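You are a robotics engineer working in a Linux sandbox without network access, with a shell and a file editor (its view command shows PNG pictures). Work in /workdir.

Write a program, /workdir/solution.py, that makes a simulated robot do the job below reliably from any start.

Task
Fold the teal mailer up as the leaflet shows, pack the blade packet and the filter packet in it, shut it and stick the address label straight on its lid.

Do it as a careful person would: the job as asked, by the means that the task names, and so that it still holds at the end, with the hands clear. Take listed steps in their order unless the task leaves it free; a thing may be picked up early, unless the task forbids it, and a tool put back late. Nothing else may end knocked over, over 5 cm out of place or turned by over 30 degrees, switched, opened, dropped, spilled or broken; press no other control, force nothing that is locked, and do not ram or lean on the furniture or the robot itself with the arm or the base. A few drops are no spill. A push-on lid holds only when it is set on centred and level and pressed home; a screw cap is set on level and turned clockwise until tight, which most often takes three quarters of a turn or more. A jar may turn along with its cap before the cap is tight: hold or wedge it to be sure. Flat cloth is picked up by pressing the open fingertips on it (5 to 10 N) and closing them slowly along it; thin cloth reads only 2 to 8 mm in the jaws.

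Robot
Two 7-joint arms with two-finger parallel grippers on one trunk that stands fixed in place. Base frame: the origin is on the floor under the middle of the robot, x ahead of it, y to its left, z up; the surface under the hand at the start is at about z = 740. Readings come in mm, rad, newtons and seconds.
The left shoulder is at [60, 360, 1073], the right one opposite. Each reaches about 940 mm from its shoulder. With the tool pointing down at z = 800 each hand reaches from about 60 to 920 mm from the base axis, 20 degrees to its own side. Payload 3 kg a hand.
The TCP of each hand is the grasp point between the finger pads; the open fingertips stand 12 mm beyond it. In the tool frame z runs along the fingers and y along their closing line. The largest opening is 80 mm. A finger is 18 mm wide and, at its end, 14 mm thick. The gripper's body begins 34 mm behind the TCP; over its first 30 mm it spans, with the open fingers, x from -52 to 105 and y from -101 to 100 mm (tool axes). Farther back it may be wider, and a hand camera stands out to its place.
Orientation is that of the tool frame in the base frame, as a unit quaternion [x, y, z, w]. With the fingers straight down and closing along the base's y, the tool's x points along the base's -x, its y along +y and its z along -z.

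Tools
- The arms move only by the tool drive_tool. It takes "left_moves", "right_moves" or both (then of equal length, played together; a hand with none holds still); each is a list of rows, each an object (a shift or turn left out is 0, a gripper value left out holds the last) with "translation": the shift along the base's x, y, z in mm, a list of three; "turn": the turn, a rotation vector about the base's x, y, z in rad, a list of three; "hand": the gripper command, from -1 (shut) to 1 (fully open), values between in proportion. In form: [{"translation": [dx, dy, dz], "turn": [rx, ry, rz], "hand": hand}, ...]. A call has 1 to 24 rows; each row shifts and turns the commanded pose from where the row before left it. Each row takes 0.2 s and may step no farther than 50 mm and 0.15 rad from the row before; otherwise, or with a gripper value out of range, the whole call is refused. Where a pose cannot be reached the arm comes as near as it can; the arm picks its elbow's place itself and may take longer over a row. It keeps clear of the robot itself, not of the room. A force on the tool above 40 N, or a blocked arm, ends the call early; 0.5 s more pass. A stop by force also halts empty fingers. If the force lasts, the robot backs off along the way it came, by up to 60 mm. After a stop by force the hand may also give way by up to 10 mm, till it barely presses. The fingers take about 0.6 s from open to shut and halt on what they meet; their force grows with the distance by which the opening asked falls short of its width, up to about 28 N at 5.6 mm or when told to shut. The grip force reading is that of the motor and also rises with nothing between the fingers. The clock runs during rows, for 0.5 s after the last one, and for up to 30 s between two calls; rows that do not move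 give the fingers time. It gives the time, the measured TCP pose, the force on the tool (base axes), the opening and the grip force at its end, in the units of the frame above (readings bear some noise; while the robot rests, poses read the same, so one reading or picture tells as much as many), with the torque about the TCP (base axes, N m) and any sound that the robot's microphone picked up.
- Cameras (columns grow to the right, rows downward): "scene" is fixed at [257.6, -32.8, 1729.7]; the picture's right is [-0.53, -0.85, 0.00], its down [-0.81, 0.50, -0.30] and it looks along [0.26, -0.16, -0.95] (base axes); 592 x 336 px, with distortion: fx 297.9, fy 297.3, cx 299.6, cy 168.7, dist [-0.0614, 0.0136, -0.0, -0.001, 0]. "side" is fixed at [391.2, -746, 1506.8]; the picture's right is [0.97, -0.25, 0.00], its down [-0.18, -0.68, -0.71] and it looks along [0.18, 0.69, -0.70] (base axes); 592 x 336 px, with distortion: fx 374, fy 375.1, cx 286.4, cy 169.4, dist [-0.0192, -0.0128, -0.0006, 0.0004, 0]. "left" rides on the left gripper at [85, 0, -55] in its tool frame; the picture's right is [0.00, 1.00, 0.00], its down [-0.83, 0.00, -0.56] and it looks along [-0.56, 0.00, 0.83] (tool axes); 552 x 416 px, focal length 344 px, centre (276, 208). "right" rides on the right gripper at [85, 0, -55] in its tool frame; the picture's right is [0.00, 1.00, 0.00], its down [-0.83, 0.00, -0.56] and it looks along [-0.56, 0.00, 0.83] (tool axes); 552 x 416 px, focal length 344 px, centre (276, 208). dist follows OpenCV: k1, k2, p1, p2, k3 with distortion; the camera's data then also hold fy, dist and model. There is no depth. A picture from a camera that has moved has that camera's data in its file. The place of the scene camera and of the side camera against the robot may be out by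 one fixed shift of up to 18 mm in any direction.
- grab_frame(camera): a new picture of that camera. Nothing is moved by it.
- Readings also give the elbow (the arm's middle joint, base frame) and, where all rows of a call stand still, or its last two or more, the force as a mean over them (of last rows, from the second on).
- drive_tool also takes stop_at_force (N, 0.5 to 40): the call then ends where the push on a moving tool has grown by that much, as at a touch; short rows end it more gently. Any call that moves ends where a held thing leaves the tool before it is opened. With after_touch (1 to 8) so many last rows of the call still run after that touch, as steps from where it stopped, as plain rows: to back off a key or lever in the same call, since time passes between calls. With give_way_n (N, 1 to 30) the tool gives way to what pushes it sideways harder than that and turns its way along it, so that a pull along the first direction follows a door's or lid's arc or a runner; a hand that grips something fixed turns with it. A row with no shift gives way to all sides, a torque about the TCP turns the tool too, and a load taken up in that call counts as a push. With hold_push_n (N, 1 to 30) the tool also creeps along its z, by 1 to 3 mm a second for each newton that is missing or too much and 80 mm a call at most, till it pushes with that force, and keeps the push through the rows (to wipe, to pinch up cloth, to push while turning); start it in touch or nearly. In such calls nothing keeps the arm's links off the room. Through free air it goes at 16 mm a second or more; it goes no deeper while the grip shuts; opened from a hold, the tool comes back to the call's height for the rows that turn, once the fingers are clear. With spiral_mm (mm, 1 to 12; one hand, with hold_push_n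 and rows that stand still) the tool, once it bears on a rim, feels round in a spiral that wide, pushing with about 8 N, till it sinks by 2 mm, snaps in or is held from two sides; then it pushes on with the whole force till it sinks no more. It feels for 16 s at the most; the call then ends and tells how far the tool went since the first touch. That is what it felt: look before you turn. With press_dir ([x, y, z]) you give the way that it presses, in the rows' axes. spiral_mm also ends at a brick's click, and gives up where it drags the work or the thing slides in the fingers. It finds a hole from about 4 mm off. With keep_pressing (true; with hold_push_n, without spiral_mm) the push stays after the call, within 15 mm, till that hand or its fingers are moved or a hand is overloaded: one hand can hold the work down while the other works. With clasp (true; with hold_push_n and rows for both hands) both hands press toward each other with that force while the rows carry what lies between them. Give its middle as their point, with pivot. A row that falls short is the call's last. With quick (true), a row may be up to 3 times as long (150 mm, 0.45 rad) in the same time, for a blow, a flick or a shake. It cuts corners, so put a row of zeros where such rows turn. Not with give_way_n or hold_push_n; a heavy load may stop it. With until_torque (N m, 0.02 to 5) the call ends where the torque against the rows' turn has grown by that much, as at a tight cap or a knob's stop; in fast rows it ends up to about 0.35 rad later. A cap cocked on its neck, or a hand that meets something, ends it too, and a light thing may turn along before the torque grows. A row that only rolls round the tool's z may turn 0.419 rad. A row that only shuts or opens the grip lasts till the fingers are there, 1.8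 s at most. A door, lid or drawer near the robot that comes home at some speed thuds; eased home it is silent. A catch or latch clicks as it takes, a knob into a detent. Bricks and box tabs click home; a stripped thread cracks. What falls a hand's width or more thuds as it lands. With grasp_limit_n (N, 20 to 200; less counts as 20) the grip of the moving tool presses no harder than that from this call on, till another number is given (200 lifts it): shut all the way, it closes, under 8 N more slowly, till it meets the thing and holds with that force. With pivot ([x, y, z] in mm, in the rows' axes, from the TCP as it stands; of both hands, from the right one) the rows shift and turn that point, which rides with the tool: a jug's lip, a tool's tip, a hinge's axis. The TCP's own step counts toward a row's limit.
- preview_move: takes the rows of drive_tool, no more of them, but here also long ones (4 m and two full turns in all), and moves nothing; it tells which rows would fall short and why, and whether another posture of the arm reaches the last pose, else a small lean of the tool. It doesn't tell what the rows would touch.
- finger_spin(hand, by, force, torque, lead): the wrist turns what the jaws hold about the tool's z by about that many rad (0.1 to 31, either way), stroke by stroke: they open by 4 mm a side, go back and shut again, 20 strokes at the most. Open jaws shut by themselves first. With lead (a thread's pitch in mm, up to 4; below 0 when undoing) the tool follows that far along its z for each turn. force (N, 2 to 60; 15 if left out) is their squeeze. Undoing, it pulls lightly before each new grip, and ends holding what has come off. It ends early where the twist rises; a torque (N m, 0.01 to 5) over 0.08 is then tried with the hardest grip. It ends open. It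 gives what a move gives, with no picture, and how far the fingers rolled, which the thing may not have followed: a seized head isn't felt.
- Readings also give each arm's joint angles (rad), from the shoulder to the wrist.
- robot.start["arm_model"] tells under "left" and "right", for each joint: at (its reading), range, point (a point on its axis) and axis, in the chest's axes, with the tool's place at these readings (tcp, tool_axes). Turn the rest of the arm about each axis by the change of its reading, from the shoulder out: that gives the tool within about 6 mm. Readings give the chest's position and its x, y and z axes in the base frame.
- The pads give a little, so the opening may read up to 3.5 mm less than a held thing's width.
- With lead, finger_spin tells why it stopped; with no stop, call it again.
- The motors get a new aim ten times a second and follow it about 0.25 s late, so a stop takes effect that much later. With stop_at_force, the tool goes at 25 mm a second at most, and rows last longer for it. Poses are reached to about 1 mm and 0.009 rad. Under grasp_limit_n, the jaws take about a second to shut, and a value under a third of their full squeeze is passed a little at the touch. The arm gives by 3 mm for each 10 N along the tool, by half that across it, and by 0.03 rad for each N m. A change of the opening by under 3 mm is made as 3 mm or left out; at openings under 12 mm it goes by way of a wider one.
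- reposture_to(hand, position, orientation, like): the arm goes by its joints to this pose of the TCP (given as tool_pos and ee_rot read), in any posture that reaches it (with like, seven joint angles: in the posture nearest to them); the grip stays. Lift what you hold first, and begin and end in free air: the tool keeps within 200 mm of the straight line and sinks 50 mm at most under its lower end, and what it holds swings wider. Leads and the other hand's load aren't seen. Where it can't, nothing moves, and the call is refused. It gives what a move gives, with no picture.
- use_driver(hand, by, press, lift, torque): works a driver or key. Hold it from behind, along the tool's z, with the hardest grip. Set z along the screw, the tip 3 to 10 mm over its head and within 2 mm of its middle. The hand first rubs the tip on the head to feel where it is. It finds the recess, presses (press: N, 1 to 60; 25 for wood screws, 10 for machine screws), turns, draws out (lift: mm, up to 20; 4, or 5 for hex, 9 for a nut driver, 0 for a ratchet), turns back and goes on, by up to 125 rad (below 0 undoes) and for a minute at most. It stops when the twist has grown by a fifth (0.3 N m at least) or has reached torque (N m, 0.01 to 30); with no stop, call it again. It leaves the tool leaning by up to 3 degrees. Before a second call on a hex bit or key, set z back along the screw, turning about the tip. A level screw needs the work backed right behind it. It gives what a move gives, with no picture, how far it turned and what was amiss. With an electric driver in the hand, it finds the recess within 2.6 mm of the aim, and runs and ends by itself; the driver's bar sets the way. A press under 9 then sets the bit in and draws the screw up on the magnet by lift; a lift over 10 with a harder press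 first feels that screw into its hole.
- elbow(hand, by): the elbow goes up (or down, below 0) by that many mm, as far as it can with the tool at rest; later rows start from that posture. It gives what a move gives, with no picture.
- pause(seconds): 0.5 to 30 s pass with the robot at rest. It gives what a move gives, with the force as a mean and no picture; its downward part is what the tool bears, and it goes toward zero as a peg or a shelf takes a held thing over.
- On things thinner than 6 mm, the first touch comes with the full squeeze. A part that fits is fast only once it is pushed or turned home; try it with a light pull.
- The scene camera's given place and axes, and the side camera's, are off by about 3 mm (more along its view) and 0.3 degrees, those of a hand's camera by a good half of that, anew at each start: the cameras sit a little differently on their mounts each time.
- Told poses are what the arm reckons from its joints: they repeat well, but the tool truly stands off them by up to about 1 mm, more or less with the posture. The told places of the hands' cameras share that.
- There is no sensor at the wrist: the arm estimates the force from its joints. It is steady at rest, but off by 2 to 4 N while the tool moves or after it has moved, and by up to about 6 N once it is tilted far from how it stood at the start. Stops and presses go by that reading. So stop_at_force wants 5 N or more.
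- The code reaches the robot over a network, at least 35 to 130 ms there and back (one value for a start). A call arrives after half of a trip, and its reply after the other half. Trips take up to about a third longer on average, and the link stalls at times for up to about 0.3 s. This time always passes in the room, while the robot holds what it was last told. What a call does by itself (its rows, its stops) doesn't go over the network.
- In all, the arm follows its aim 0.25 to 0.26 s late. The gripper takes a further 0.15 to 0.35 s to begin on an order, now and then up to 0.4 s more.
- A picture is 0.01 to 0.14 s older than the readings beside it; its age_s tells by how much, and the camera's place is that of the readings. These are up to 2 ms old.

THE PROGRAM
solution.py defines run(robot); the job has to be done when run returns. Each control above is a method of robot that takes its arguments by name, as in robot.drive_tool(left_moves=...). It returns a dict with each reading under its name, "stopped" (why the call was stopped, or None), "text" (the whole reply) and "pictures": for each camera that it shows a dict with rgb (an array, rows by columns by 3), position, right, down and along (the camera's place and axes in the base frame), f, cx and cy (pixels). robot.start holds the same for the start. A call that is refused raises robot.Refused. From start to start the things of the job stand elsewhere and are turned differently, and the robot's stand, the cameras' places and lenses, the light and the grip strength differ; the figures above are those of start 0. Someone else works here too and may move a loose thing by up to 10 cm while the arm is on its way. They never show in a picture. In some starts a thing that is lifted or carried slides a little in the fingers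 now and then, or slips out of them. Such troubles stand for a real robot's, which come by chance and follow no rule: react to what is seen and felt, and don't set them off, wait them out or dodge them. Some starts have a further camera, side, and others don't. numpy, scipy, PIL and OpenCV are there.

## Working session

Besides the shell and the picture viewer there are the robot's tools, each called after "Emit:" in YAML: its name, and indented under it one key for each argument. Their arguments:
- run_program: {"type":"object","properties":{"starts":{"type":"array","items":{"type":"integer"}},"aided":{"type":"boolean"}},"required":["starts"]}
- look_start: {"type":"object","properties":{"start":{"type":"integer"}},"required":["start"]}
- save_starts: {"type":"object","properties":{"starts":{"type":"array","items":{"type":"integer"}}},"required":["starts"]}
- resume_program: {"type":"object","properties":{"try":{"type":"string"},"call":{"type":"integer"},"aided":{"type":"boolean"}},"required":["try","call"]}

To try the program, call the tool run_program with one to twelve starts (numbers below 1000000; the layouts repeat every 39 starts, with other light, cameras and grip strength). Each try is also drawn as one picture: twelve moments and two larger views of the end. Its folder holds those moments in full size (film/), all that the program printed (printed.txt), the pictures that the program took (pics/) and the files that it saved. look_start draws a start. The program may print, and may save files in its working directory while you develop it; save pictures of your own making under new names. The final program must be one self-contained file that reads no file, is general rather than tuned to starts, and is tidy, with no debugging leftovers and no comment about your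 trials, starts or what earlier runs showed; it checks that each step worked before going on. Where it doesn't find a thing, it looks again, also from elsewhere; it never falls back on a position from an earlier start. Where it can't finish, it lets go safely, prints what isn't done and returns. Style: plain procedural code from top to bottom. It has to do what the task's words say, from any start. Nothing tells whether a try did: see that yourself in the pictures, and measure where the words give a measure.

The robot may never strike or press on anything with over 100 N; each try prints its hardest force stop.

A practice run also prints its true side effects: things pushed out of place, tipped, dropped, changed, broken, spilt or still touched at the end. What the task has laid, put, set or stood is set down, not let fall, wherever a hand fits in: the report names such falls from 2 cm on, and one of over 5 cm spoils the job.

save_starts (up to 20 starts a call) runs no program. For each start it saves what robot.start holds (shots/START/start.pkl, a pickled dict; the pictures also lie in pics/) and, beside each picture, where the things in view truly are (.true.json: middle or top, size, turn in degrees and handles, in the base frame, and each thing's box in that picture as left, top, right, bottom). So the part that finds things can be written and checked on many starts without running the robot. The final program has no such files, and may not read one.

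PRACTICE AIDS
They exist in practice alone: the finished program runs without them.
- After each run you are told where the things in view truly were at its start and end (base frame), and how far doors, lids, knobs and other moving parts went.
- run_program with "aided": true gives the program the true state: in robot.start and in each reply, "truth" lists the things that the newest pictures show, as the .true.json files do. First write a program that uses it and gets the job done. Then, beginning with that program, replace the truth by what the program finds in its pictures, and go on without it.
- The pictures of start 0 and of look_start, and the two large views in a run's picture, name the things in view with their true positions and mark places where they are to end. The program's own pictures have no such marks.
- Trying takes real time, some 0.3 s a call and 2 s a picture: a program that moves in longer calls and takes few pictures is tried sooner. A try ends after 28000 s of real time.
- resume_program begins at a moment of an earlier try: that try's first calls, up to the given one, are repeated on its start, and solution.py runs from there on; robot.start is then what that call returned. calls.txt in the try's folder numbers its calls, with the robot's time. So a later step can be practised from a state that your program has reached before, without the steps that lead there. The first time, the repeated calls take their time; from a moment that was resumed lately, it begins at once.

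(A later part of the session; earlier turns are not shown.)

```bash
cd /workdir; cat src/d_run.py src/z_dev.py; cat tools/mkdev tools/mkres tools/L tools/ed.py
```

```text
# ---------------------------------------------------------------- the job

def ensure(what, done, step, *arguments):
    """Do a step until the pictures show it done; after trouble, back off and look before going on."""
    for _ in range(4):
        if done():
            return
        try:
            step(*arguments)
        except Trouble as trouble:
            print(f'Trouble with {what}: {trouble}')
            withdraw()
            look()
            if step in (move_aside, pack):
                look_for_packet(*arguments)
    if not done():
        raise Trouble(f'gave up on {what}')


def choose_lane():
    """The y at which the blank and the hands beside it stay clear of the feeder."""
    edge = S['edge']
    return max(-60, feeder_reach(edge, edge + 500) + 252, feeder_reach(edge, edge + 190) + 295)


def fold_mailer():
    folds = S['folds']
    for panel in ('tuck', 'front') if wrap(S['pose']['mailer'][2]) > 0 else ('front', 'tuck'):
        ensure(f'folding the {panel}', lambda: folds[panel] > 78, fold_at_edge, panel)
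    ensure('turning the mailer', lambda: wrap(S['pose']['mailer'][2]) > 0, bring_over_edge, 'tuck')
    for hand in HANDS:
        ensure(f'folding the {hand} wing', lambda: folds['wing', side(hand)] > 78, fold_wing, hand)
    ensure('folding the back wall', lambda: folds['back'] > 58, fold_back_wall)
    for hand in HANDS:
        ensure(f'folding the {hand} ears', lambda: ears_in(hand), fold_ears, hand)
        ensure(f'locking the {hand} side wall', lambda: side_locked(hand), fold_side, hand)


def run(robot):
    S.update(robot=robot, reply=robot.start, aim={}, pressing=set(), clicks=0, pose={}, hoped={}, dabbed=False,
             folds=dict.fromkeys(FOLDS, 0.0), balance=dict.fromkeys(HANDS, np.ones(3, np.float32)))
    take_aim(HANDS)
    use_frame((0, 0, 0))
    todo = ['folding the mailer', 'packing it', 'shutting it', 'labelling it']
    try:
        from_any([620, 550, 670], survey)
        S['lane'] = choose_lane()
        for name in PACKETS:
            ensure(f'making room by the {name} packet', lambda: lies_handy(name), move_aside, name)
        look()
        fold_mailer()
        todo.pop(0)
        for name in PACKETS:
            ensure(f'packing the {name} packet', lambda: packed(name), pack, name)
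        todo.pop(0)
        ensure('shutting the lid', lambda: S['folds']['lid'] > 74, shut_lid)
        todo.pop(0)
        ensure('laying the label on', lambda: label_on_lid() is not None, lay_label)
        ensure('pressing the label down', lambda: S['dabbed'], dab_label)
        print('The mailer is folded, packed, shut and labelled.')
    except Trouble as trouble:
        withdraw()
        print(f'Stopped ({trouble}). Not done: {", ".join(todo)}.')

# ================= development layer: logging, truth
import json, pickle, sys, traceback
D = {'truth': {}, 'now': {}, 'n': 0, 'rec': [], 'log': open('log.txt', 'w'), 'pics': []}
NAMES = {'front': 'front wall', 'back': 'back wall', 'lid': 'lid', 'tuck': 'tuck flap'}
for _s, _n in ((1, 'right'), (-1, 'left')):
    for _k, _v in {'front ear': 'front ear', 'back ear': 'back ear', 'outer': 'outer wall', 'top': 'wall top', 'inner': 'inner wall', 'wing': 'lid wing'}.items(): NAMES[_k, _s] = _n + ' ' + _v
THING = {'blade': 'blade packet', 'filter': 'filter packet', 'feeder': 'label feeder', 'label': 'address label'}
def short(k): return k[:2] if isinstance(k, str) else ''.join(w[0] for w in k[0].split()) + '-+'[k[1] > 0]
def fmt(folds): return ' '.join('%s=%.0f' % (short(k), v) for k, v in folds.items() if abs(v) > 2.5)
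def true_folds(tr): return {k: tr['teal mailer ' + n]['now'] for k, n in NAMES.items() if 'teal mailer ' + n in tr}
MIDDLE = {'lid': (0, 164.3), 'front': (0, -82.8), 'back': (0, 83.2), 'tuck': (0, 242.2)}
for _s in (1, -1): MIDDLE.update({('front ear', _s): (_s * 108.6, -81.8), ('back ear', _s): (_s * 108.6, 81.7), ('outer', _s): (_s * 117.6, 0), ('top', _s): (_s * 149.9, 0), ('inner', _s): (_s * 181.7, 0), ('wing', _s): (_s * 98.2, 165.1)})
def true_pose(tr):
    folds = {**true_folds(D['truth']), **true_folds(tr)}; fr = panel_frames(folds); P, Q = [], []
    for k, n in NAMES.items():
        t = tr.get('teal mailer ' + n)
        if t: P.append((fr[k][1] + fr[k][0] @ vec(*MIDDLE[k], 0))[:2]); Q.append(t['centre'][:2])
    if len(P) < 2: return None
    P, Q = np.array(P, float), np.array(Q, float); p, q = (P - P.mean(0)) @ (1, 1j), (Q - Q.mean(0)) @ (1, 1j)
    a = np.angle((q * p.conj()).sum()); c = Q.mean(0) @ (1, 1j) - np.exp(1j * a) * (P.mean(0) @ (1, 1j))
    return vec(c.real, c.imag, np.degrees(a))
def true_thing(name):
    t = D['truth'].get(THING[name]); return t and vec(*t['centre'][:2], t['yaw'])
def log(*a): print(*a, file=D['log'], flush=True)
_call = call
def call(control, **k):
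    st = [f for f in traceback.extract_stack() if f.name not in ('call', 'move', 'move_pressing', '<module>', 'run', 'ensure', '<listcomp>')]
    where = '/'.join('%s' % f.name for f in st[-2:]) + ':%d' % st[-1].lineno; D['n'] += 1
    try: r = _call(control, **k)
    except Trouble as t: log(D['n'], where, 'REFUSED', t); raise
    if 'truth' in r: D['now'] = {t['name']: t for t in r['truth']}; D['truth'].update(D['now'])
    s = '%d %.0fs %s' % (D['n'], r['time'], where)
    for h in HANDS:
        if h + '_moves' in k or k.get('hand') == h or h in S['pressing']:
            p = to_frame(reading(h, 'tool_pos') + Rot.from_quat(reading(h, 'ee_rot')).apply(FINGERTIP))
            s += ' | %s(%.0f %.0f %.0f) F(%.0f %.0f %.0f) g%.1f' % (h[0], *p, *S['axes'].inv().apply(reading(h, 'ft_force')), reading(h, 'finger_gap'))
            s += ' q' + ','.join('%.1f' % x for x in reading(h, 'joint angles'))
    if 'truth' in r:
        tp = true_pose(D['now']); m = D['now'].get('teal mailer')
        if tp is not None: s += ' | box(%.0f %.0f) y%.0f' % (*to_frame(vec(*tp[:2], 740))[:2], tp[2]) + (' z%.0f t%d' % (m['centre'][2] - 740, m['tilt']) if m else '')
        s += ' | ' + fmt(true_folds(D['now']))
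    ex = [l for l in r['text'].split('\n') if 'heard' in l or 'out of reach' in l]
    log(s, r['stopped'] or '', *ex)
    if r['stopped'] and 'stop_at_force' not in k or any('reach' in l for l in ex): print('   !', D['n'], where, (r['stopped'] or '')[:60], ' '.join(ex)[-110:])
    return r
_photograph = photograph
def photograph(hand):
    r = S['robot'].grab_frame(camera=hand); D['n'] += 1
    if 'truth' in r: D['now'].update({t['name']: t for t in r['truth']}); D['truth'].update(D['now'])
    v = {**r['pictures'][hand], 'hand': hand, 'gap': float(reading(hand, 'finger_gap'))}; return {**v, 'balance': colour_balance(v)}
_in_reach = in_reach
def in_reach(*a):
    D['n'] += 1; return _in_reach(*a)
def state(): return pickle.loads(pickle.dumps({k: v for k, v in S.items() if k not in ('robot', 'reply', 'views', 'aim')}))
def record(kind, views, **more):
    pics = [{**v, 'rgb': cv2.imencode('.png', np.ascontiguousarray(v['rgb']))[1]} for v in views]
    with open('rec.pkl', 'ab') as f: pickle.dump({'kind': kind, 'n': D['n'], 'views': pics, 'truth': dict(D['truth']), 'now': dict(D['now']), 'S': state(), **more}, f)
def say(*a): print('%d %.0fs' % (D['n'], S['reply']['time']), *a); log('#', *a)
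def off(p, t, period=360): return '' if t is None or p is None else 'e(%.0f %.0f %.0f)' % (*(p - t)[:2], wrap(p[2] - t[2], period))
REAL = {k: v for k, v in globals().items() if k.startswith('read_') or k in ('label_on_lid',)}
def read_blank(views): record('table', views); return REAL['read_blank'](views)
def read_clutter(views):
    REAL['read_clutter'](views); P = S['pose']
    say('edge %.0f' % S['edge'], np.round(P['mailer']), off(P['mailer'], true_pose(D['now'])), 'mount', *np.round(list(S['mount'].values()), 1))
def read_mailer(views, reach, turn):
    record('mailer', views, reach=reach, turn=turn); old, hoped = S['pose']['mailer'], S['hoped']
    REAL['read_mailer'](views, reach, turn); p = S['pose']['mailer']; tf = true_folds(D['now']); F = S['folds']
    bad = ' '.join('%s:%.0f/%.0f' % (short(k), F[k], v) for k, v in tf.items() if abs(F[k] - v) > 7); tp = true_pose(D['now'])
    e = off(p, tp) if tp is not None and np.abs(wrap(p - tp)).max() > 2.5 else ''
    say(traceback.extract_stack()[-5].name[:12], '(%.0f %.0f %.0f)' % tuple(p), e, '' if S['match'] > 0.75 else 'm%.2f' % S['match'], fmt({k: v for k, v in F.items() if abs(v - D.get('shown', {}).get(k, 0)) > 9}), bad)
    D['shown'] = dict(F)
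def read_packet(name, views, guess, reach):
    record('packet', views, name=name, guess=guess, reach=reach)
    try: REAL['read_packet'](name, views, guess, reach)
    except Trouble: say(name, 'unseen m%.2f' % S['match']); raise
    p, t = S['pose'][name], true_thing(name); log('#', name, np.round(p), off(p, t, 180), '%.2f' % S['match'])
    if t is not None and np.abs(wrap(p - t, 180)).max() > 5 or S['match'] < 0.7 or np.abs(p - guess)[:2].max() > 10 and reach < 200: say(name, np.round(p), off(p, t, 180), 'm%.2f' % S['match'])
def read_label(views, guess, reach):
    record('label', views, guess=guess, reach=reach); REAL['read_label'](views, guess, reach); p, t = S['pose']['label'], true_thing('label')
    log('# label', np.round(p), off(p, t), S['match'])
    if t is not None and np.abs(wrap(p - t)).max() > 3.5 or S['match'] < 0.7: say('label', np.round(p), off(p, t), 'm%.2f' % S['match'])
def read_held_label(view):
    record('held', [view]); r = REAL['read_held_label'](view); say('held', np.round(r), 'm%.2f' % S['match']); return r
def label_on_lid():
    p = REAL['label_on_lid']()
    if p is not None and D.get('lol') != D['n']: D['lol'] = D['n']; say('on lid', off(p, label_place()), 'm%.2f' % S['match'])
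    return p

_run = run
def run(robot):
    try: _run(robot)
    except Exception as e: print('CRASH', repr(e), [(f.name, f.lineno) for f in traceback.extract_tb(e.__traceback__)][-4:])
#!/bin/bash
cd /workdir; cat src/{a_base,a_fit,b_vision,c_steps,d_run,z_dev}.py "$@" > solution.py; python -c "import ast;ast.parse(open('solution.py').read())"; wc -l solution.py
#!/usr/bin/env python
"""mkres RUN N: build a solution that goes on from the look recorded at call N of RUN"""
import sys,pickle,base64,zlib,subprocess; sys.path.insert(0,'/workdir/tools')
from recs import *
R=[r for r in recs(sys.argv[1]) if r['kind']=='mailer' and r['n']<=int(sys.argv[2])]; r=R[-1]; print('state of call',r['n'])
extra=sys.argv[3] if len(sys.argv)>3 else ''
open('/tmp/res.py','w').write(f'''
import base64, zlib
def survey(x):
    S.update(pickle.loads(zlib.decompress(base64.b64decode({base64.b64encode(zlib.compress(pickle.dumps(r['S'])))!r})))); S['pressing'] = set(); S['holding'] = set(); D['n'] = {sys.argv[2]}
    S['reply'].setdefault('time', 0); S['lane0'] = S['lane']
def choose_lane(): return S['lane0']
def lies_handy(name): return True
{extra}
''')
subprocess.run(['/workdir/tools/mkdev','/tmp/res.py'])
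#!/bin/bash
awk -v a=$2 -v b=$3 '$1>=a && $1<=b' /workdir/runs/$1/log.txt | sed 's/ q[-0-9.,]*//g' | cut -c1-${4:-190}
class Ed:
    def __init__(s,n): s.p=f'/workdir/src/{n}.py'; s.s=open(s.p).read()
    def __enter__(s): return s
    def __exit__(s,t,*a):
        if t is None: open(s.p,'w').write(s.s)
    def rep(s,a,b):
        assert a in s.s,a
        s.s=s.s.replace(a,b)
    def between(s,a,b,new):
        i=s.s.index(a); j=s.s.index(b,i+1) if b else len(s.s); s.s=s.s[:i]+new+s.s[j:]
```

```bash
cd /workdir; cat src/b_vision.py
```

```text
# ---------------------------------------------------------------- reading the pictures

def colour_balance(view):
    """The gains that give the table the same hue in all pictures; without the table in view, the last ones."""
    xs = np.arange(S['edge'] + 15, S['edge'] + 380, 6) if 'edge' in S else np.arange(480, 660, 6)
    r, g, b = plan(view['rgb'], view, xs, np.arange(-450, 450, 6), 0).reshape(-1, 3).T.astype(float)
    table = (r > 70) & (r < 250) & (b < 0.93 * r) & (g > 0.6 * r) & (g < 1.05 * r)
    if table.sum() > 100:
        red, blue = np.median([r[table] / g[table], b[table] / g[table]], axis=1)
        S['balance'][view['hand']] = np.float32([1.11 / red, 1, 0.78 / blue])
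    return S['balance'][view['hand']]


def read_blank(views):
    """Find the flat blank, and from its place in the several views how each camera sits on its mount."""
    def shape(values, view):
        shift = across_view(view, values[3:].reshape(2, 2)[HANDS.index(view['hand'])])
        return [face + shift for face in mailer_shape(np.r_[values[:3], np.zeros(len(FOLDS))], view)]

    S['mount'] = dict.fromkeys(HANDS, vec(0, 0))
    views = with_clues(views, teal)
    values = search(shape, vec(580, -20, 0, 0, 0, 0, 0), views, 260, np.arange(-180, 180, 5), CARD, 5)
    values, match = refine(shape, values, [20, 20, 10, 2, 2, 2, 2], views)
    S['match'] = match
    if match < 0.6:
        raise Trouble('the flat blank is not to be seen')
    S['pose']['mailer'], S['mount'] = values[:3], dict(zip(HANDS, values[3:].reshape(2, 2)))


def read_edge(views):
    """The table's front edge is the last line along y, coming from the floor, at which the colour jumps."""
    xs, ys, jumps = np.arange(STAND + 40, 540, 0.5), np.arange(-420, 480, 4), []
    for view in with_clues(views, teal):
        bare = cv2.erode(view['seen'] * (view['clue'] < 0), np.ones((9, 9), np.uint8))
        colours = plan(np.log(view['rgb'] + np.float32(20)), view, xs, ys, 0)
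        jump = np.abs(colours[:, 6:] - colours[:, :-6]).sum(2)
        jumps.append(np.where(plan(bare, view, xs[3:-3], ys, 0) > 0.99, jump, np.nan))
    jumps, xs = np.ma.median(np.ma.masked_invalid(np.vstack(jumps)), axis=0).filled(0), xs[3:-3]
    if jumps.max() < 0.25:
        raise Trouble("the table's edge is not to be seen")
    jumps *= np.abs(xs - xs[jumps >= 0.25][-1]) < 7
    S['edge'] = np.average(xs, weights=np.maximum(jumps - jumps.max() / 2, 0))


def read_label(views, guess, reach):
    """Find the dark feeder, and the label that sticks out of it towards the robot."""
    feeder = search(block(120, 118, 0, 75), guess, with_clues(views, dark), reach, np.arange(-132, -47, 12), 40, 4)
    label = fit_block(block(50, 75, 75, 75), vec(feeder[0] - 40, feeder[1], -90), with_clues(views, label_white), 60, 60)
    if label is None:
        raise Trouble('the label is not to be seen')
    S['pose']['label'], S['pose']['feeder'] = label, vec(*placed(label, [(0, 45)])[0], label[2])


def read_packet(name, views, guess, reach):
    faces = mailer_shape(np.r_[S['pose']['mailer'], [S['folds'][name] for name in FOLDS]], views[0])
    walls = [np.maximum(face, (-np.inf, -np.inf, TABLE + 21)) for face in faces if face[:, 2].max() > TABLE + 25]
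    views = with_clues(views, white_or_green if name == 'blade' else orange, walls)
    pose = fit_block(packet_shape(name), guess, views, reach, 90)
    if pose is None:
        raise Trouble(f'the {name} packet is not to be seen')
    S['pose'][name] = pose


def read_clutter(views):
    """Points (x, y, height) on whatever else is on the left of the table; a later view overrules an earlier one.

    Thin things count as low, thick ones as tall, and those that stand at the back as leaning on the wall."""
    xs, ys = np.arange(S['edge'] + 8, S['edge'] + 520, 2), np.arange(-100, 640, 2)
    x, y = np.meshgrid(xs, ys)
    at_back = x > S['edge'] + 385
    other = at_back | (y > 300)
    for view in with_clues(views, wood):
        faces = mailer_shape(np.r_[S['pose']['mailer'], np.zeros(len(FOLDS))], view)
        faces += [face for name in PACKETS for face in packet_shape(name)(S['pose'][name], view)]
        ours = cv2.dilate(filled(view['clue'].shape, [project(view, p) for p in faces]), np.ones((13, 13), np.uint8))
        strange = plan(np.float32((view['clue'] <= 0) > ours), view, xs, ys, 0) > 0.4
        other = np.where(plan(view['seen'], view, xs, ys, 0) > 0.99, strange, other)
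    tall = cv2.morphologyEx(np.uint8(other), cv2.MORPH_OPEN, np.ones((13, 13), np.uint8)) > 0
    leaning = tall & at_back & ~tall[:, [np.searchsorted(xs, S['edge'] + 375)]]
    heights = np.select([x > S['edge'] + 495, leaning, tall, other], [300, 15 + 4.4 * leaning.cumsum(1), 64, 13])
    heights = cv2.dilate(heights, np.ones((3, 3), np.uint8))
    S['clutter'] = np.dstack([x, y, heights])[::3, ::3][heights[::3, ::3] > 0]


def read_mailer(views, reach, turn):
    fit = fit_mailer(S['pose']['mailer'], S['folds'], S['hoped'], views, reach, turn)
    if fit is None:
        raise Trouble('the mailer is not to be seen')
    S['pose']['mailer'], S['hoped'] = fit[0], {}
    S['folds'].update(fit[1])


# ---------------------------------------------------------------- looking

def photograph(hand):
    picture = S['robot'].grab_frame(camera=hand)['pictures'][hand]
    view = {**picture, 'hand': hand, 'gap': float(reading(hand, 'finger_gap'))}
    return {**view, 'balance': colour_balance(view)}


def stand_by(hand, x, y, out=240):
    """Take a hand up to its own side of this place, with its camera looking at it."""
    R = tool(OUTWARD[hand] * 90)
    repose(hand, (vec(np.clip(x, 430, 600), y + OUTWARD[hand] * out, TABLE + 322), R), LOOKING)


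def views_from_both_sides(x, y):
    rise(HANDS)
    for hand in HANDS:
        stand_by(hand, x, y)
    move({hand: shifted(hand, gap=80) for hand in HANDS}, rest=3)
    S['views'] = [photograph(hand) for hand in HANDS]
    return S['views']


def view_from_above(hand, x, y):
    use_frame((0, 0, 0))
    R = tool(-OUTWARD[hand] * 90, 34, OUTWARD[hand] * 90)
    repose(hand, at(vec(x, y, 440) + R.apply(FINGERTIP - CAMERA_PLACE), R), SURVEYING)
    grip(hand, 80)
    return photograph(hand)


def survey(x):
    left, right = (view_from_above(hand, x, OUTWARD[hand] * 370) for hand in HANDS)
    views = [left, right] + views_from_both_sides(x - 60, 0)
    read_blank(views)
    read_edge(views)
    read_label([right], vec(S['edge'] + 280, -350, -90), 180)
    for name in PACKETS:
        read_packet(name, [left, views[2]], vec(S['edge'] + 240, 240, 0), 220)
    read_clutter([views[2], left])


def look():
    """Photograph the mailer from both sides and bring its pose and folds up to date."""
    def attempt(place):
        x, y, reach, turn = place
        read_mailer(views_from_both_sides(x, y), reach, turn)

    use_frame(S['pose']['mailer'])
    x, y, _ = to_base((0, 45 if (S['folds'] | S['hoped'])['lid'] < 45 else 0, 0))
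    half_turn = 85 if S['folds']['lid'] > 60 else 180
    from_any([(x, y, 120, 40), (x + 30, y, 200, half_turn), (S['edge'] + 190, S['lane'], 300, half_turn)], attempt)
    use_frame(S['pose']['mailer'])


def look_for_packet(name):
    """Find a packet in the last look at the mailer, or else from above."""
    def attempt(place):
        views = S['views'] if place is None else [view_from_above('left', *place)]
        read_packet(name, views, S['pose'][name], 60 if place is None else 330)

    x, y = min(S['edge'] + 200, 620), S['pose'][name][1]
    from_any([None, (x, max(y, 60)), (x - 70, max(y - 150, 20)), (x + 30, max(y + 150, 330))], attempt)


def check_still_there():
    before = S['pose']['mailer']
    read_mailer([photograph(hand) for hand in HANDS], 120, 30)
    moved, S['pose']['mailer'] = S['pose']['mailer'] - before, before
    if np.linalg.norm(moved[:2]) > 9 or abs(wrap(moved[2])) > 4:
        raise Trouble('the mailer has been moved')


def look_at_label():
    def attempt(step):
        x, y, _ = S['pose']['feeder']
        use_frame((0, 0, 0))
        repose('right', at(vec(x - 90, y, 210) + step, tool(180)), OVER_FEEDER)
        grip('right', 80)
        read_label([photograph('right')], S['pose']['feeder'], 130)

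    from_any([(0, 0, 0), (-30, 60, 40), (20, -40, 80)], attempt)
    return S['pose']['label']


def label_place():
    """Where the label is to lie on the lid, with its far end towards the back wall."""
    mailer = S['pose']['mailer']
    return vec(*placed(mailer, [(20, 1)])[0], mailer[2] - 180)


def label_on_lid():
    """The label's pose on the lid in the last look, or None."""
    return fit_block(block(50, 75, 60, 60), label_place(), with_clues(S['views'], label_white), 44, 42)


def read_held_label(view):
    """How far (u, v, turn) the label has slid from where it hangs in the right hand when all is well."""
    def shape(slide, view):
        flat = np.c_[placed(slide, rectangle(-25, 25, -37.5, 37.5)), np.zeros(4)]
        return [to_base(about_u(-44).apply(flat) + (0, 9, 143))]

    views = with_clues([view], label_white)
    fits = [refine(shape, vec(u, v, turn), [8, 8, 12], views) for u in (-6, 6) for v in (-4, 4) for turn in (-12, 12)]
    slide, match = max(fits, key=lambda fit: fit[1])
    S['match'] = match
    if match < 0.4:
        raise Trouble('the label is not in the fingers')
    return slide


# ---------------------------------------------------------------- room for the hand

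def grid(u0, u1, v0, v1, z):
    u, v = np.meshgrid(np.linspace(u0, u1, int((u1 - u0) / 7) + 2), np.linspace(v0, v1, int((v1 - v0) / 7) + 2))
    return np.c_[u.ravel(), v.ravel(), np.full(u.size, z)]


def at_pose(pose, points):
    return np.c_[placed(pose, points[:, :2]), points[:, 2]]


def packet_points(name, height):
    length, width = PACKETS[name]
    return grid(-length / 2, length / 2, -width / 2, width / 2, height)


def hand_points(gap):
    """Points on the underside of a hand, from the middle of its fingertips, in tool axes."""
    wrist = [(45 * np.cos(a), 45 * np.sin(a), -back) for a in np.arange(0, 6.2, 0.4) for back in (112, 170, 230)]
    return np.vstack([grid(-10, 10, gap / 2, gap / 2 + 14, 0), grid(-10, 10, -gap / 2 - 14, -gap / 2, 0),
                      grid(-10, 10, gap / 2 + 26, gap / 2 + 26, -34), grid(-10, 10, -gap / 2 - 26, -gap / 2 - 26, -34),
                      grid(-12, 12, -95, 95, -46), grid(-21, 21, -103, 103, -55), grid(-52, -24, -20, 20, -50),
                      grid(68, 106, -16, 16, -54), wrist])


def surroundings(name):
    """Points (x, y, height) on everything but this packet."""
    other, = set(PACKETS) - {name}
    card = []
    for panel, (R, t) in panel_frames(S['folds']).items():
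        outline = np.float32(PANELS[panel][3])
        (u0, v0), (u1, v1) = outline.min(0), outline.max(0)
        card += [t + R @ p + raised(CARD / 2) for p in grid(u0, u1, v0, v1, 0)
                 if cv2.pointPolygonTest(outline, tuple(p[:2]), True) > -1]
    return np.vstack([S['clutter'], at_pose(S['pose'][other], packet_points(other, 18)),
                      at_pose(S['pose']['mailer'], np.array(card))])


def clearance(points, things):
    """How far these points stay beside or above the things, up to 14 mm; height counts threefold."""
    low, high = points.min(0)[:2] - 14, points.max(0)[:2] + 14
    things = things[((things[:, :2] > low) & (things[:, :2] < high)).all(1)]
    gaps = np.maximum(cdist(points[:, :2], things[:, :2]) - 3, 3 * (points[:, 2:] - things[:, 2]))
    return gaps.min(initial=14) - 0.02 * (gaps < 0).sum()


def holds(name, plain):
    """Ways to take a packet: the fingertips' place on it, the tool's turn and lean, its opening, and a drawback."""
    packing_turn = 0 if name == 'blade' else 90
    turns = [packing_turn] if plain or name == 'blade' else [90, 0]
    shifts = [0] if plain or name == 'filter' else [0, 28, -28]
    return [{'spot': vec(shift, 0, 6 + abs(lean) / 9), 'turn': turn + flip, 'lean': (lean, turn),
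             'gap': min(80, PACKETS[name][turn == 0] + spare),
             'drawback': abs(shift) / 14 + abs(lean) / 5 + (24 - spare) / 4}
            for turn in turns for flip in (0, 180) for shift in shifts for spare in (24, 14)
            for lean in ([0] if plain else [0, 18, -18])]


def drags():
    """Ways to put the shut fingertips on top of a packet, in the same terms."""
    return [{'spot': vec(0, 0, 17 + lean / 6), 'turn': turn, 'lean': (lean, turn + towards), 'gap': 0,
             'drawback': lean / 5} for turn in range(0, 360, 20) for lean, towards in
            [(0, 0), (15, 0), (15, 90), (15, 180), (15, 270)]]


def camera_azimuth(pose, hold):
    return (pose[2] + hold['turn'] + 45) % 360 - 45


def room_for(hold, pose, things):
    """The clearance of the left hand when it holds a packet at this pose; none where its wrist can't turn so far."""
    if not 20 < camera_azimuth(pose, hold) < 250:
        return -99
    hand = tool(hold['turn'], *hold['lean']).apply(hand_points(hold['gap'])) + hold['spot']
    return clearance(at_pose(pose, hand), things)


def best_hold(ways, pose, things):
    """Of these ways to hold a packet, the one that leaves most room, and that room."""
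    rated = [(hold, room_for(hold, pose, things)) for hold in ways]
    return max(rated, key=lambda pair: pair[1] - pair[0]['drawback'] - abs(camera_azimuth(pose, pair[0]) - 135) / 200)


def roomier_spot(name, hold):
    """A pose near a packet to which it can be dragged with this hold, and where it is easiest to grip."""
    things, pose = surroundings(name), S['pose'][name]

    def room(step):
        on_way = [min(clearance(at_pose(pose + k * step, packet_points(name, 0)), things) + 6,
                      room_for(hold, pose + k * step, things)) for k in (0.3, 0.6, 1)]
        off_edge = pose[0] + step[0] - S['edge'] - 60
        return min(*on_way, off_edge, best_hold(holds(name, False), pose + step, things)[1]) - step[0] / 100

    return pose + max((about_z(a).apply([far, 0, 0]) for a in range(0, 360, 30) for far in (45, 90)), key=room)


def free_spot(name, hold):
    """A pose beside the lane at which a packet can be set down with this hold and be taken up again for packing."""
    things, best = surroundings(name), (3, None)
    yaw = 180 if hold['turn'] in (0, 270) else 0
    xs = S['edge'] + np.arange(75, 300, 12)
    for y in S['lane'] + np.arange(262, 420, 12):
        for x in xs if name == 'blade' else xs[::-1]:
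            pose = vec(x, y, yaw)
            room = clearance(at_pose(pose, packet_points(name, 0)), things)
            if room > best[0]:
                room = min(room, room_for(hold, pose, things) + 4, best_hold(holds(name, True), pose, things)[1] + 4)
                best = max(best, (room, pose), key=lambda pair: pair[0])
    if best[1] is None:
        raise Trouble(f'there is no room for the {name} packet')
    return best[1]
```

```bash
cd /workdir; cat tools/kin.py; ls tools; awk '$1>=452' runs/059_start146/log.txt | cut -c1-260 | head -40; awk '$1>=478' runs/059_start81/log.txt | cut -c1-260 | head -24
```

```text
import numpy as np
from scipy.spatial.transform import Rotation as Rot
def skew(a): return np.array([[0,-a[2],a[1]],[a[2],0,-a[0]],[-a[1],a[0],0]])
class Arm:
    def __init__(s,m,chest=(0,0,1073)):
        s.q0=np.array(m['at']); s.lim=np.array(m['range']); s.P=np.array(m['point'])+chest; s.A=np.array(m['axis']); s.A/=np.linalg.norm(s.A,axis=1)[:,None]
        s.t=np.array(m['tcp'])+chest; s.R=Rot.from_matrix(np.array(m['tool_axes']).T).as_matrix(); s.K=[skew(a) for a in s.A]; s.K2=[k@k for k in s.K]
    def fk(s,q):
        R=np.eye(3); t=np.zeros(3); P=[];A=[]
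        for i in range(7):
            p=R@s.P[i]+t; P.append(p); A.append(R@s.A[i]); d=q[i]-s.q0[i]
            R=R@(np.eye(3)+np.sin(d)*s.K[i]+(1-np.cos(d))*s.K2[i]); t=p-R@s.P[i]
        return R@s.t+t,R@s.R,np.array(P),np.array(A)
    def ik(s,p,Rt,q,it=25):
        q=q.copy(); mid=s.lim.mean(1); rng=(s.lim[:,1]-s.lim[:,0])/2
        for k in range(it):
            t,R,P,A=s.fk(q); e=np.r_[(p-t)/300,Rot.from_matrix(Rt@R.T).as_rotvec()]
            if k>2 and np.abs(e).max()<3e-4: break
            J=np.r_[np.cross(A,t-P).T/300,A.T]; Ji=J.T@np.linalg.inv(J@J.T+2e-3*np.eye(6))
            x=(q-mid)/rng; g=-0.25*x**9
            dq=Ji@e+((np.eye(7)-Ji@J)@g if k<it-6 else 0); q=np.clip(q+dq*min(1,0.4/np.abs(dq).max()),s.lim[:,0],s.lim[:,1])
        t,R,P,A=s.fk(q)
        return q,np.linalg.norm(p-t)+200*Rot.from_matrix(Rt@R.T).magnitude()
    def margin(s,q): return np.minimum(q-s.lim[:,0],s.lim[:,1]-q)
    def caps(s,q):
        t,R,P,A=s.fk(q); z=R[:,2]
        f=P[4]-A[4]*np.sign(A[4]@(P[4]-P[3]))*384
        return {'upper':(P[0],P[2],65),'elbow':(P[3]-A[3]*45,P[3]+A[3]*45,60),'fore':(f,P[4],62),'w5':(P[4]-A[5]*70,P[4]+A[5]*70,52),'w6':(t-z*150,t-z*240,48)}
def segd(a,b,c,d):
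    s=np.linspace(0,1,15)[:,None]; X=a+(b-a)*s; v=d-c; k=np.clip((X-c)@v/(v@v),0,1)
    return np.linalg.norm(X-c-k[:,None]*v,axis=1).min()
def spheres(s,q):
    t,R,P,A=s.fk(q); S=[]
    o=P[5]+A[5]*((P[4]-P[5])@A[5]); m=s.A[0][2]; z5=m*A[4]; y5=m*A[5]; x5=np.cross(y5,z5)
    for c,r in(((0,30,0),50),((0,82,0),50),((0,0,-220),55),((0,52,-180),42),((0,80,-140),32),((0,85,-110),32),((0,90,-80),32),((0,95,-50),32),((0,-9,0),50)): S.append(('l5',o+c[0]*x5+c[1]*y5+c[2]*z5,r))
    z=R[:,2]
    for d in(245,210,175,140): S.append(('l6' if d>200 else 'l7',t-z*d,45))
    S.append(('l6',(o+t-z*210)/2,45))
    e=P[3]+A[3]*((P[2]-P[3])@A[3])
    for d in(-60,-20,20,60): S.append(('el',e+A[3]*d,55))
    for d in(290,325): S.append(('l4',o-z5*d,56))
    for d in np.linspace(0,250,6): S.append(('up',P[1]+m*A[2]*d,60))
    return S
def apart(a,qa,b,qb):
    Sa,Sb=spheres(a,qa),spheres(b,qb); Pa,Pb=np.array([x[1] for x in Sa]),np.array([x[1] for x in Sb])
    D=np.linalg.norm(Pa[:,None]-Pb[None],axis=2)-np.array([x[2] for x in Sa])[:,None]-np.array([x[2] for x in Sb]); i,j=np.unravel_index(D.argmin(),D.shape)
    return round(D[i,j]),Sa[i][0]+'.%d/'%i+Sb[j][0]+'.%d'%j
L
dry.py
dry2.py
ed.py
geo.py
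geom.py
kin.py
lay.py
mk
mkdev
mkres
mont.py
post.py
pq
pr
recs.py
rect.py
sim.py
summ.py
t_mailer.py
t_packets.py
t_survey.py
top.py
vt.py
453 945s from_any/attempt:321 | r(406 -443 210) F(1 -1 1) g80.1 q0.3,-0.5,-0.6,2.8,-0.4,0.8,0.1 | box(527 -41) y87 z1 t0 | li=91 fe+=90 be+=90 o+=90 t+=89 i+=90 w+=89 
454 946s attempt/grip:305 | r(406 -443 210) F(1 -1 1) g80.1 q0.3,-0.5,-0.6,2.8,-0.4,0.8,0.1 | box(527 -41) y87 z1 t0 | li=91 fe+=90 be+=90 o+=90 t+=89 i+=90 w+=89 
456 from_any/attempt:321 REFUSED reposture_to was refused: it found no way there; nothing moved
457 from_any/attempt:321 REFUSED reposture_to was refused: it found no way there; nothing moved
458 from_any/attempt:321 REFUSED reposture_to was refused: it found no way there; nothing moved
459 951s from_any/attempt:321 | r(18 -29 205) F(0 -1 0) g80.1 q0.6,-0.7,-1.2,2.9,-2.9,0.4,0.2 | box(-359 232) y87 z1 t0 | fe+=90 be+=90 o+=90 t+=89 i+=90 w+=89 
461 953s lay_label/peel_label:1599 | r(15 -32 186) F(-1 -0 0) g24.3 q0.7,-0.8,-1.4,2.9,-2.9,0.4,0.1 | box(-359 232) y87 z1 t0 | fe+=90 be+=90 o+=90 t+=89 i+=90 w+=89  right hand out of reach, approached as far as the arm can: row 1 (row 1: the arm would meet t
462 953s from_any/attempt:321 | l(240 12 310) F(1 0 -0) g80.1 q-0.4,-0.2,0.7,2.3,0.1,1.0,-1.3 | box(-1 -3) y87 z1 t0 | fe+=90 be+=90 o+=90 t+=89 i+=90 w+=89 
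463 958s from_any/attempt:321 | r(-239 -12 310) F(0 1 0) g24.3 q-0.7,-0.3,0.8,2.3,0.2,1.0,-1.6 | box(-1 -3) y87 z1 t0 | o+=90 t+=89 i+=90 w+=89 fe-=90 o-=90 t-=89 i-=90 w-=92 
464 960s attempt/views_from_both_sides:773 | l(240 12 310) F(1 0 -0) g80.1 q-0.4,-0.2,0.7,2.3,0.1,1.0,-1.4 | r(-239 -12 310) F(0 1 -0) g80.1 q-0.7,-0.3,0.8,2.3,0.2,1.0,-1.6 | box(-1 -3) y87 z1 t0 | o+=90 t+=89 i+=90 w+=89 fe-=90 o-=90 t-=89 i-=90 w-=92 
467 965s from_any/attempt:321 | r(409 -444 210) F(-1 -0 2) g80.1 q0.3,-0.5,-0.6,2.8,-0.4,0.8,0.1 | box(527 -41) y87 z1 t0 | li=91 fe+=90 be+=90 o+=90 t+=89 i+=90 w+=89 
468 967s attempt/grip:305 | r(409 -444 210) F(-1 -0 2) g80.1 q0.3,-0.5,-0.6,2.8,-0.4,0.8,0.0 | box(527 -41) y87 z1 t0 | li=91 fe+=90 be+=90 o+=90 t+=89 i+=90 w+=89 
470 from_any/attempt:321 REFUSED reposture_to was refused: it found no way there; nothing moved
471 from_any/attempt:321 REFUSED reposture_to was refused: it found no way there; nothing moved
472 from_any/attempt:321 REFUSED reposture_to was refused: it found no way there; nothing moved
473 972s from_any/attempt:321 | r(17 -29 205) F(-0 -2 1) g80.1 q0.6,-0.7,-1.2,2.9,-2.8,0.4,0.2 | box(-359 233) y87 z1 t0 | fe+=90 be+=90 o+=90 t+=89 i+=90 w+=89 
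475 973s lay_label/peel_label:1599 | r(15 -33 185) F(0 -1 2) g24.0 q0.7,-0.8,-1.4,2.9,-2.9,0.5,0.1 | box(-359 233) y87 z1 t0 | fe+=90 be+=90 o+=90 t+=89 i+=90 w+=89  right hand out of reach, approached as far as the arm can: row 1 (row 1: the arm would meet th
476 974s from_any/attempt:321 | l(240 13 310) F(2 1 -1) g80.1 q-0.4,-0.2,0.7,2.3,0.1,1.0,-1.4 | box(-1 -3) y87 z1 t0 | fe+=90 be+=90 o+=90 t+=89 i+=90 w+=89 
477 979s from_any/attempt:321 | r(-239 -12 310) F(0 0 -0) g24.0 q-0.7,-0.3,0.8,2.3,0.3,1.0,-1.6 | box(-1 -3) y87 z1 t0 | o+=90 t+=89 i+=90 w+=89 fe-=90 o-=90 t-=89 i-=90 w-=92 
478 981s attempt/views_from_both_sides:773 | l(240 13 310) F(-0 0 -1) g80.1 q-0.4,-0.2,0.7,2.3,0.1,1.0,-1.4 | r(-239 -12 310) F(0 0 0) g80.1 q-0.7,-0.3,0.8,2.3,0.3,1.0,-1.6 | box(-1 -3) y87 z1 t0 | o+=90 t+=89 i+=90 w+=89 fe-=90 o-=90 t-=89 i-=90 w-=92 
481 986s from_any/attempt:321 | r(409 -444 210) F(-0 1 0) g80.1 q0.3,-0.5,-0.6,2.8,-0.4,0.8,0.1 | box(527 -41) y87 z1 t0 | li=91 fe+=90 be+=90 o+=90 t+=89 i+=90 w+=89 
482 987s attempt/grip:305 | r(409 -444 210) F(-0 1 0) g80.1 q0.3,-0.5,-0.6,2.8,-0.4,0.8,0.1 | box(527 -41) y87 z1 t0 | li=91 fe+=90 be+=90 o+=90 t+=89 i+=90 w+=89 
484 from_any/attempt:321 REFUSED reposture_to was refused: it found no way there; nothing moved
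485 from_any/attempt:321 REFUSED reposture_to was refused: it found no way there; nothing moved
486 from_any/attempt:321 REFUSED reposture_to was refused: it found no way there; nothing moved
487 992s from_any/attempt:321 | r(18 -29 205) F(0 -1 1) g80.1 q0.6,-0.7,-1.2,2.9,-2.9,0.4,0.2 | box(-359 233) y87 z1 t0 | fe+=90 be+=90 o+=90 t+=89 i+=90 w+=89 
489 993s lay_label/peel_label:1599 | r(15 -32 185) F(-0 -1 1) g24.0 q0.7,-0.8,-1.4,2.9,-2.9,0.5,0.1 | box(-359 233) y87 z1 t0 | fe+=90 be+=90 o+=90 t+=89 i+=90 w+=89  right hand out of reach, approached as far as the arm can: row 1 (row 1: the arm would meet t
490 994s from_any/attempt:321 | l(240 13 310) F(1 -0 -0) g80.1 q-0.4,-0.2,0.7,2.3,0.1,1.0,-1.4 | box(-1 -3) y87 z1 t0 | fe+=90 be+=90 o+=90 t+=89 i+=90 w+=89 
491 999s from_any/attempt:321 | r(-240 -12 310) F(0 2 1) g24.0 q-0.7,-0.3,0.8,2.3,0.2,1.0,-1.6 | box(-1 -2) y87 z1 t0 | o+=90 t+=89 i+=90 w+=89 fe-=90 o-=90 t-=89 i-=90 w-=92 
492 1001s attempt/views_from_both_sides:773 | l(240 13 310) F(1 1 1) g80.1 q-0.4,-0.2,0.7,2.3,0.1,1.0,-1.3 | r(-240 -12 310) F(1 2 1) g80.1 q-0.7,-0.3,0.8,2.3,0.2,1.0,-1.6 | box(-1 -2) y87 z1 t0 | o+=90 t+=89 i+=90 w+=89 fe-=90 o-=90 t-=89 i-=90 w-=92 
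495 1005s from_any/attempt:321 | r(409 -444 210) F(-1 0 1) g80.1 q0.3,-0.5,-0.6,2.8,-0.4,0.8,0.0 | box(527 -41) y87 z1 t0 | li=91 fe+=90 be+=90 o+=90 t+=89 i+=90 w+=89 
496 1007s attempt/grip:305 | r(409 -445 210) F(-1 0 1) g80.1 q0.3,-0.5,-0.6,2.8,-0.4,0.8,0.0 | box(527 -41) y87 z1 t0 | li=91 fe+=90 be+=90 o+=90 t+=89 i+=90 w+=89 
498 from_any/attempt:321 REFUSED reposture_to was refused: it found no way there; nothing moved
499 from_any/attempt:321 REFUSED reposture_to was refused: it found no way there; nothing moved
500 from_any/attempt:321 REFUSED reposture_to was refused: it found no way there; nothing moved
501 1011s from_any/attempt:321 | r(18 -28 205) F(1 -1 1) g80.1 q0.6,-0.7,-1.2,2.9,-2.8,0.4,0.2 | box(-359 233) y87 z1 t0 | fe+=90 be+=90 o+=90 t+=89 i+=90 w+=89 
503 1013s lay_label/peel_label:1599 | r(15 -32 186) F(-1 -1 1) g23.7 q0.6,-0.8,-1.4,2.9,-2.9,0.4,0.1 | box(-359 233) y87 z1 t0 | fe+=90 be+=90 o+=90 t+=89 i+=90 w+=89  right hand out of reach, approached as far as the arm can: row 1 (row 1: the arm would meet 
504 1014s from_any/attempt:321 | l(240 12 310) F(1 1 1) g80.1 q-0.4,-0.2,0.7,2.3,0.1,1.0,-1.3 | box(-1 -3) y87 z1 t0 | fe+=90 be+=90 o+=90 t+=89 i+=90 w+=89 
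505 1019s from_any/attempt:321 | r(-240 -12 310) F(0 1 2) g23.7 q-0.7,-0.3,0.8,2.3,0.2,1.0,-1.6 | box(-1 -3) y87 z1 t0 | o+=90 t+=89 i+=90 w+=89 fe-=90 o-=90 t-=89 i-=90 w-=92 
506 1021s attempt/views_from_both_sides:773 | l(240 12 310) F(2 1 -1) g80.1 q-0.4,-0.2,0.7,2.3,0.1,1.0,-1.3 | r(-240 -12 310) F(-0 0 2) g80.1 q-0.6,-0.3,0.8,2.3,0.2,1.0,-1.6 | box(-1 -3) y87 z1 t0 | o+=90 t+=89 i+=90 w+=89 fe-=90 o-=90 t-=89 i-=90 w-=92 
479 988s from_any/attempt:321 | r(574 -388 210) F(1 0 -1) g80.1 q-0.4,0.1,0.3,2.3,-0.0,0.8,-0.0 | box(538 -41) y86 z1 t0 | be+=90 o+=90 t+=88 i+=91 w+=91 fe-=90 o-=90 t-=89 i-=90 w-=91 
480 989s attempt/grip:305 | r(574 -388 210) F(1 0 -1) g80.1 q-0.4,0.1,0.3,2.3,-0.0,0.8,-0.0 | box(538 -41) y86 z1 t0 | be+=90 o+=90 t+=88 i+=91 w+=91 fe-=90 o-=90 t-=89 i-=90 w-=91 
482 994s from_any/attempt:321 | r(-0 -69 200) F(1 -1 -0) g80.1 q1.2,-1.1,-1.6,2.6,-2.5,0.7,-0.4 | box(-367 95) y86 z1 t0 | fe+=90 be+=90 o+=90 t+=88 i+=91 w+=91 o-=90 t-=89 
484 995s lay_label/peel_label:1599 | r(-0 -50 90) F(2 -1 -0) g23.8 q1.4,-1.3,-1.9,2.5,-2.9,0.8,-0.3 | box(-367 95) y86 z1 t0 | o+=90 t+=88 w+=91 fe-=90 be-=90 o-=90 t-=89 i-=90 w-=91 
485 996s lay_label/peel_label:1600 | r(-0 -50 90) F(1 -1 -0) g23.8 q1.4,-1.3,-1.9,2.5,-2.9,0.8,-0.3 | box(-367 95) y86 z1 t0 | o+=90 t+=88 w+=91 fe-=90 be-=90 o-=90 t-=89 i-=90 w-=91  right hand out of reach, approached as far as the arm can: row 1 (row 1: joi
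486 997s withdraw/grip:305 | r(-0 -50 90) F(2 -1 -0) g31.9 q1.4,-1.3,-1.9,2.5,-2.9,0.8,-0.3 | box(-367 95) y86 z1 t0 | o+=90 t+=88 w+=91 fe-=90 be-=90 o-=90 t-=89 i-=90 w-=91 
487 999s _run_code/withdraw:376 | r(-41 -104 135) F(2 -1 -1) g31.9 q1.2,-1.2,-1.8,2.8,-2.8,0.8,-0.3 | box(-367 95) y86 z1 t0 | o+=90 t+=88 w+=91 fe-=90 be-=90 o-=90 t-=89 i-=90 w-=91 
488 1000s withdraw/rise:315 | r(-40 -104 200) F(2 -1 -2) g31.9 q1.1,-1.2,-1.6,2.8,-2.6,0.8,-0.4 | box(-366 95) y86 z1 t0 | fe+=90 be+=90 o+=90 t+=88 i+=91 w+=91 be-=90 o-=90 t-=89 
489 1001s from_any/attempt:321 | l(239 18 310) F(0 1 -0) g79.9 q-0.4,-0.1,0.7,2.2,0.1,1.0,-1.3 | box(-1 2) y86 z1 t0 | fe+=90 be+=90 o+=90 t+=88 i+=91 w+=91 be-=90 o-=90 t-=89 
490 1006s from_any/attempt:321 | r(-238 -18 310) F(-0 0 0) g31.9 q-0.7,-0.2,0.8,2.3,0.2,1.0,-1.6 | box(-1 2) y86 z1 t0 | be+=90 o+=90 t+=88 i+=91 w+=91 fe-=90 o-=90 t-=89 i-=90 w-=91 
491 1008s attempt/views_from_both_sides:773 | l(239 18 310) F(2 -1 0) g79.9 q-0.4,-0.1,0.7,2.2,0.1,1.0,-1.3 | r(-238 -18 310) F(-0 0 0) g79.9 q-0.7,-0.2,0.8,2.3,0.2,1.0,-1.6 | box(-1 2) y86 z1 t0 | be+=90 o+=90 t+=88 i+=91 w+=91 fe-=90 o-=90 t-=89 i-=90 w-=91 
494 1012s from_any/attempt:321 | r(576 -387 209) F(0 0 -0) g79.9 q-0.3,0.1,0.2,2.3,-0.0,0.8,-0.0 | box(538 -41) y86 z1 t0 | be+=90 o+=90 t+=88 i+=91 w+=91 fe-=90 o-=90 t-=89 i-=90 w-=91 
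495 1013s attempt/grip:305 | r(576 -388 210) F(0 0 -0) g79.9 q-0.3,0.1,0.2,2.3,-0.0,0.8,-0.0 | box(538 -41) y86 z1 t0 | be+=90 o+=90 t+=88 i+=91 w+=91 fe-=90 o-=90 t-=89 i-=90 w-=91 
497 1018s from_any/attempt:321 | r(-1 -70 200) F(1 -0 -0) g79.9 q1.2,-1.1,-1.6,2.6,-2.5,0.7,-0.4 | box(-366 95) y86 z1 t0 | fe+=90 be+=90 o+=90 t+=88 i+=91 w+=91 o-=90 t-=89 
499 1020s lay_label/peel_label:1599 | r(1 -50 91) F(1 -1 -0) g24.2 q1.4,-1.3,-1.9,2.5,-2.9,0.8,-0.3 | box(-366 95) y86 z1 t0 | o+=90 t+=88 w+=91 fe-=90 be-=90 o-=90 t-=89 i-=90 w-=91 
500 1020s lay_label/peel_label:1600 | r(0 -50 90) F(1 -1 -0) g24.2 q1.4,-1.3,-1.9,2.5,-2.9,0.8,-0.3 | box(-366 95) y86 z1 t0 | o+=90 t+=88 w+=91 fe-=90 be-=90 o-=90 t-=89 i-=90 w-=91  right hand out of reach, approached as far as the arm can: row 1 (row 1: joi
501 1022s withdraw/grip:305 | r(1 -50 90) F(1 -1 -0) g32.1 q1.4,-1.3,-1.9,2.5,-2.9,0.8,-0.3 | box(-366 95) y86 z1 t0 | o+=90 t+=88 w+=91 fe-=90 be-=90 o-=90 t-=89 i-=90 w-=91 
502 1024s _run_code/withdraw:376 | r(-39 -102 134) F(2 1 -0) g32.1 q1.2,-1.2,-1.8,2.8,-2.8,0.8,-0.3 | box(-366 95) y86 z1 t0 | o+=90 t+=88 w+=91 fe-=90 be-=90 o-=90 t-=89 i-=90 w-=91 
503 1024s withdraw/rise:315 | r(-39 -103 199) F(2 -1 -2) g32.1 q1.1,-1.2,-1.6,2.8,-2.6,0.8,-0.4 | box(-366 95) y86 z1 t0 | fe+=90 be+=90 o+=90 t+=88 i+=91 w+=91 be-=90 o-=90 t-=89 
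504 1025s from_any/attempt:321 | l(240 17 310) F(-0 0 -0) g79.9 q-0.4,-0.1,0.7,2.2,0.1,1.0,-1.3 | box(-2 2) y86 z1 t0 | fe+=90 be+=90 o+=90 t+=88 i+=91 w+=91 be-=90 o-=90 t-=89 
505 1030s from_any/attempt:321 | r(-239 -18 310) F(-1 0 1) g32.1 q-0.6,-0.2,0.8,2.3,0.2,1.0,-1.6 | box(-1 2) y86 z1 t0 | be+=90 o+=90 t+=88 i+=91 w+=91 fe-=90 o-=90 t-=89 i-=90 w-=91 
506 1032s attempt/views_from_both_sides:773 | l(239 17 310) F(0 0 0) g79.9 q-0.4,-0.1,0.7,2.2,0.1,1.0,-1.3 | r(-239 -18 310) F(-1 1 1) g80.1 q-0.6,-0.2,0.8,2.3,0.2,1.0,-1.6 | box(-1 2) y86 z1 t0 | be+=90 o+=90 t+=88 i+=91 w+=91 fe-=90 o-=90 t-=89 i-=90 w-=91 
509 1036s from_any/attempt:321 | r(575 -388 210) F(1 2 0) g80.1 q-0.4,0.1,0.4,2.3,-0.0,0.8,-0.0 | box(538 -41) y86 z1 t0 | be+=90 o+=90 t+=88 i+=91 w+=91 fe-=90 o-=90 t-=89 i-=90 w-=91 
510 1037s attempt/grip:305 | r(575 -388 210) F(1 2 0) g80.1 q-0.4,0.1,0.4,2.3,-0.0,0.8,-0.0 | box(538 -41) y86 z1 t0 | be+=90 o+=90 t+=88 i+=91 w+=91 fe-=90 o-=90 t-=89 i-=90 w-=91 
```

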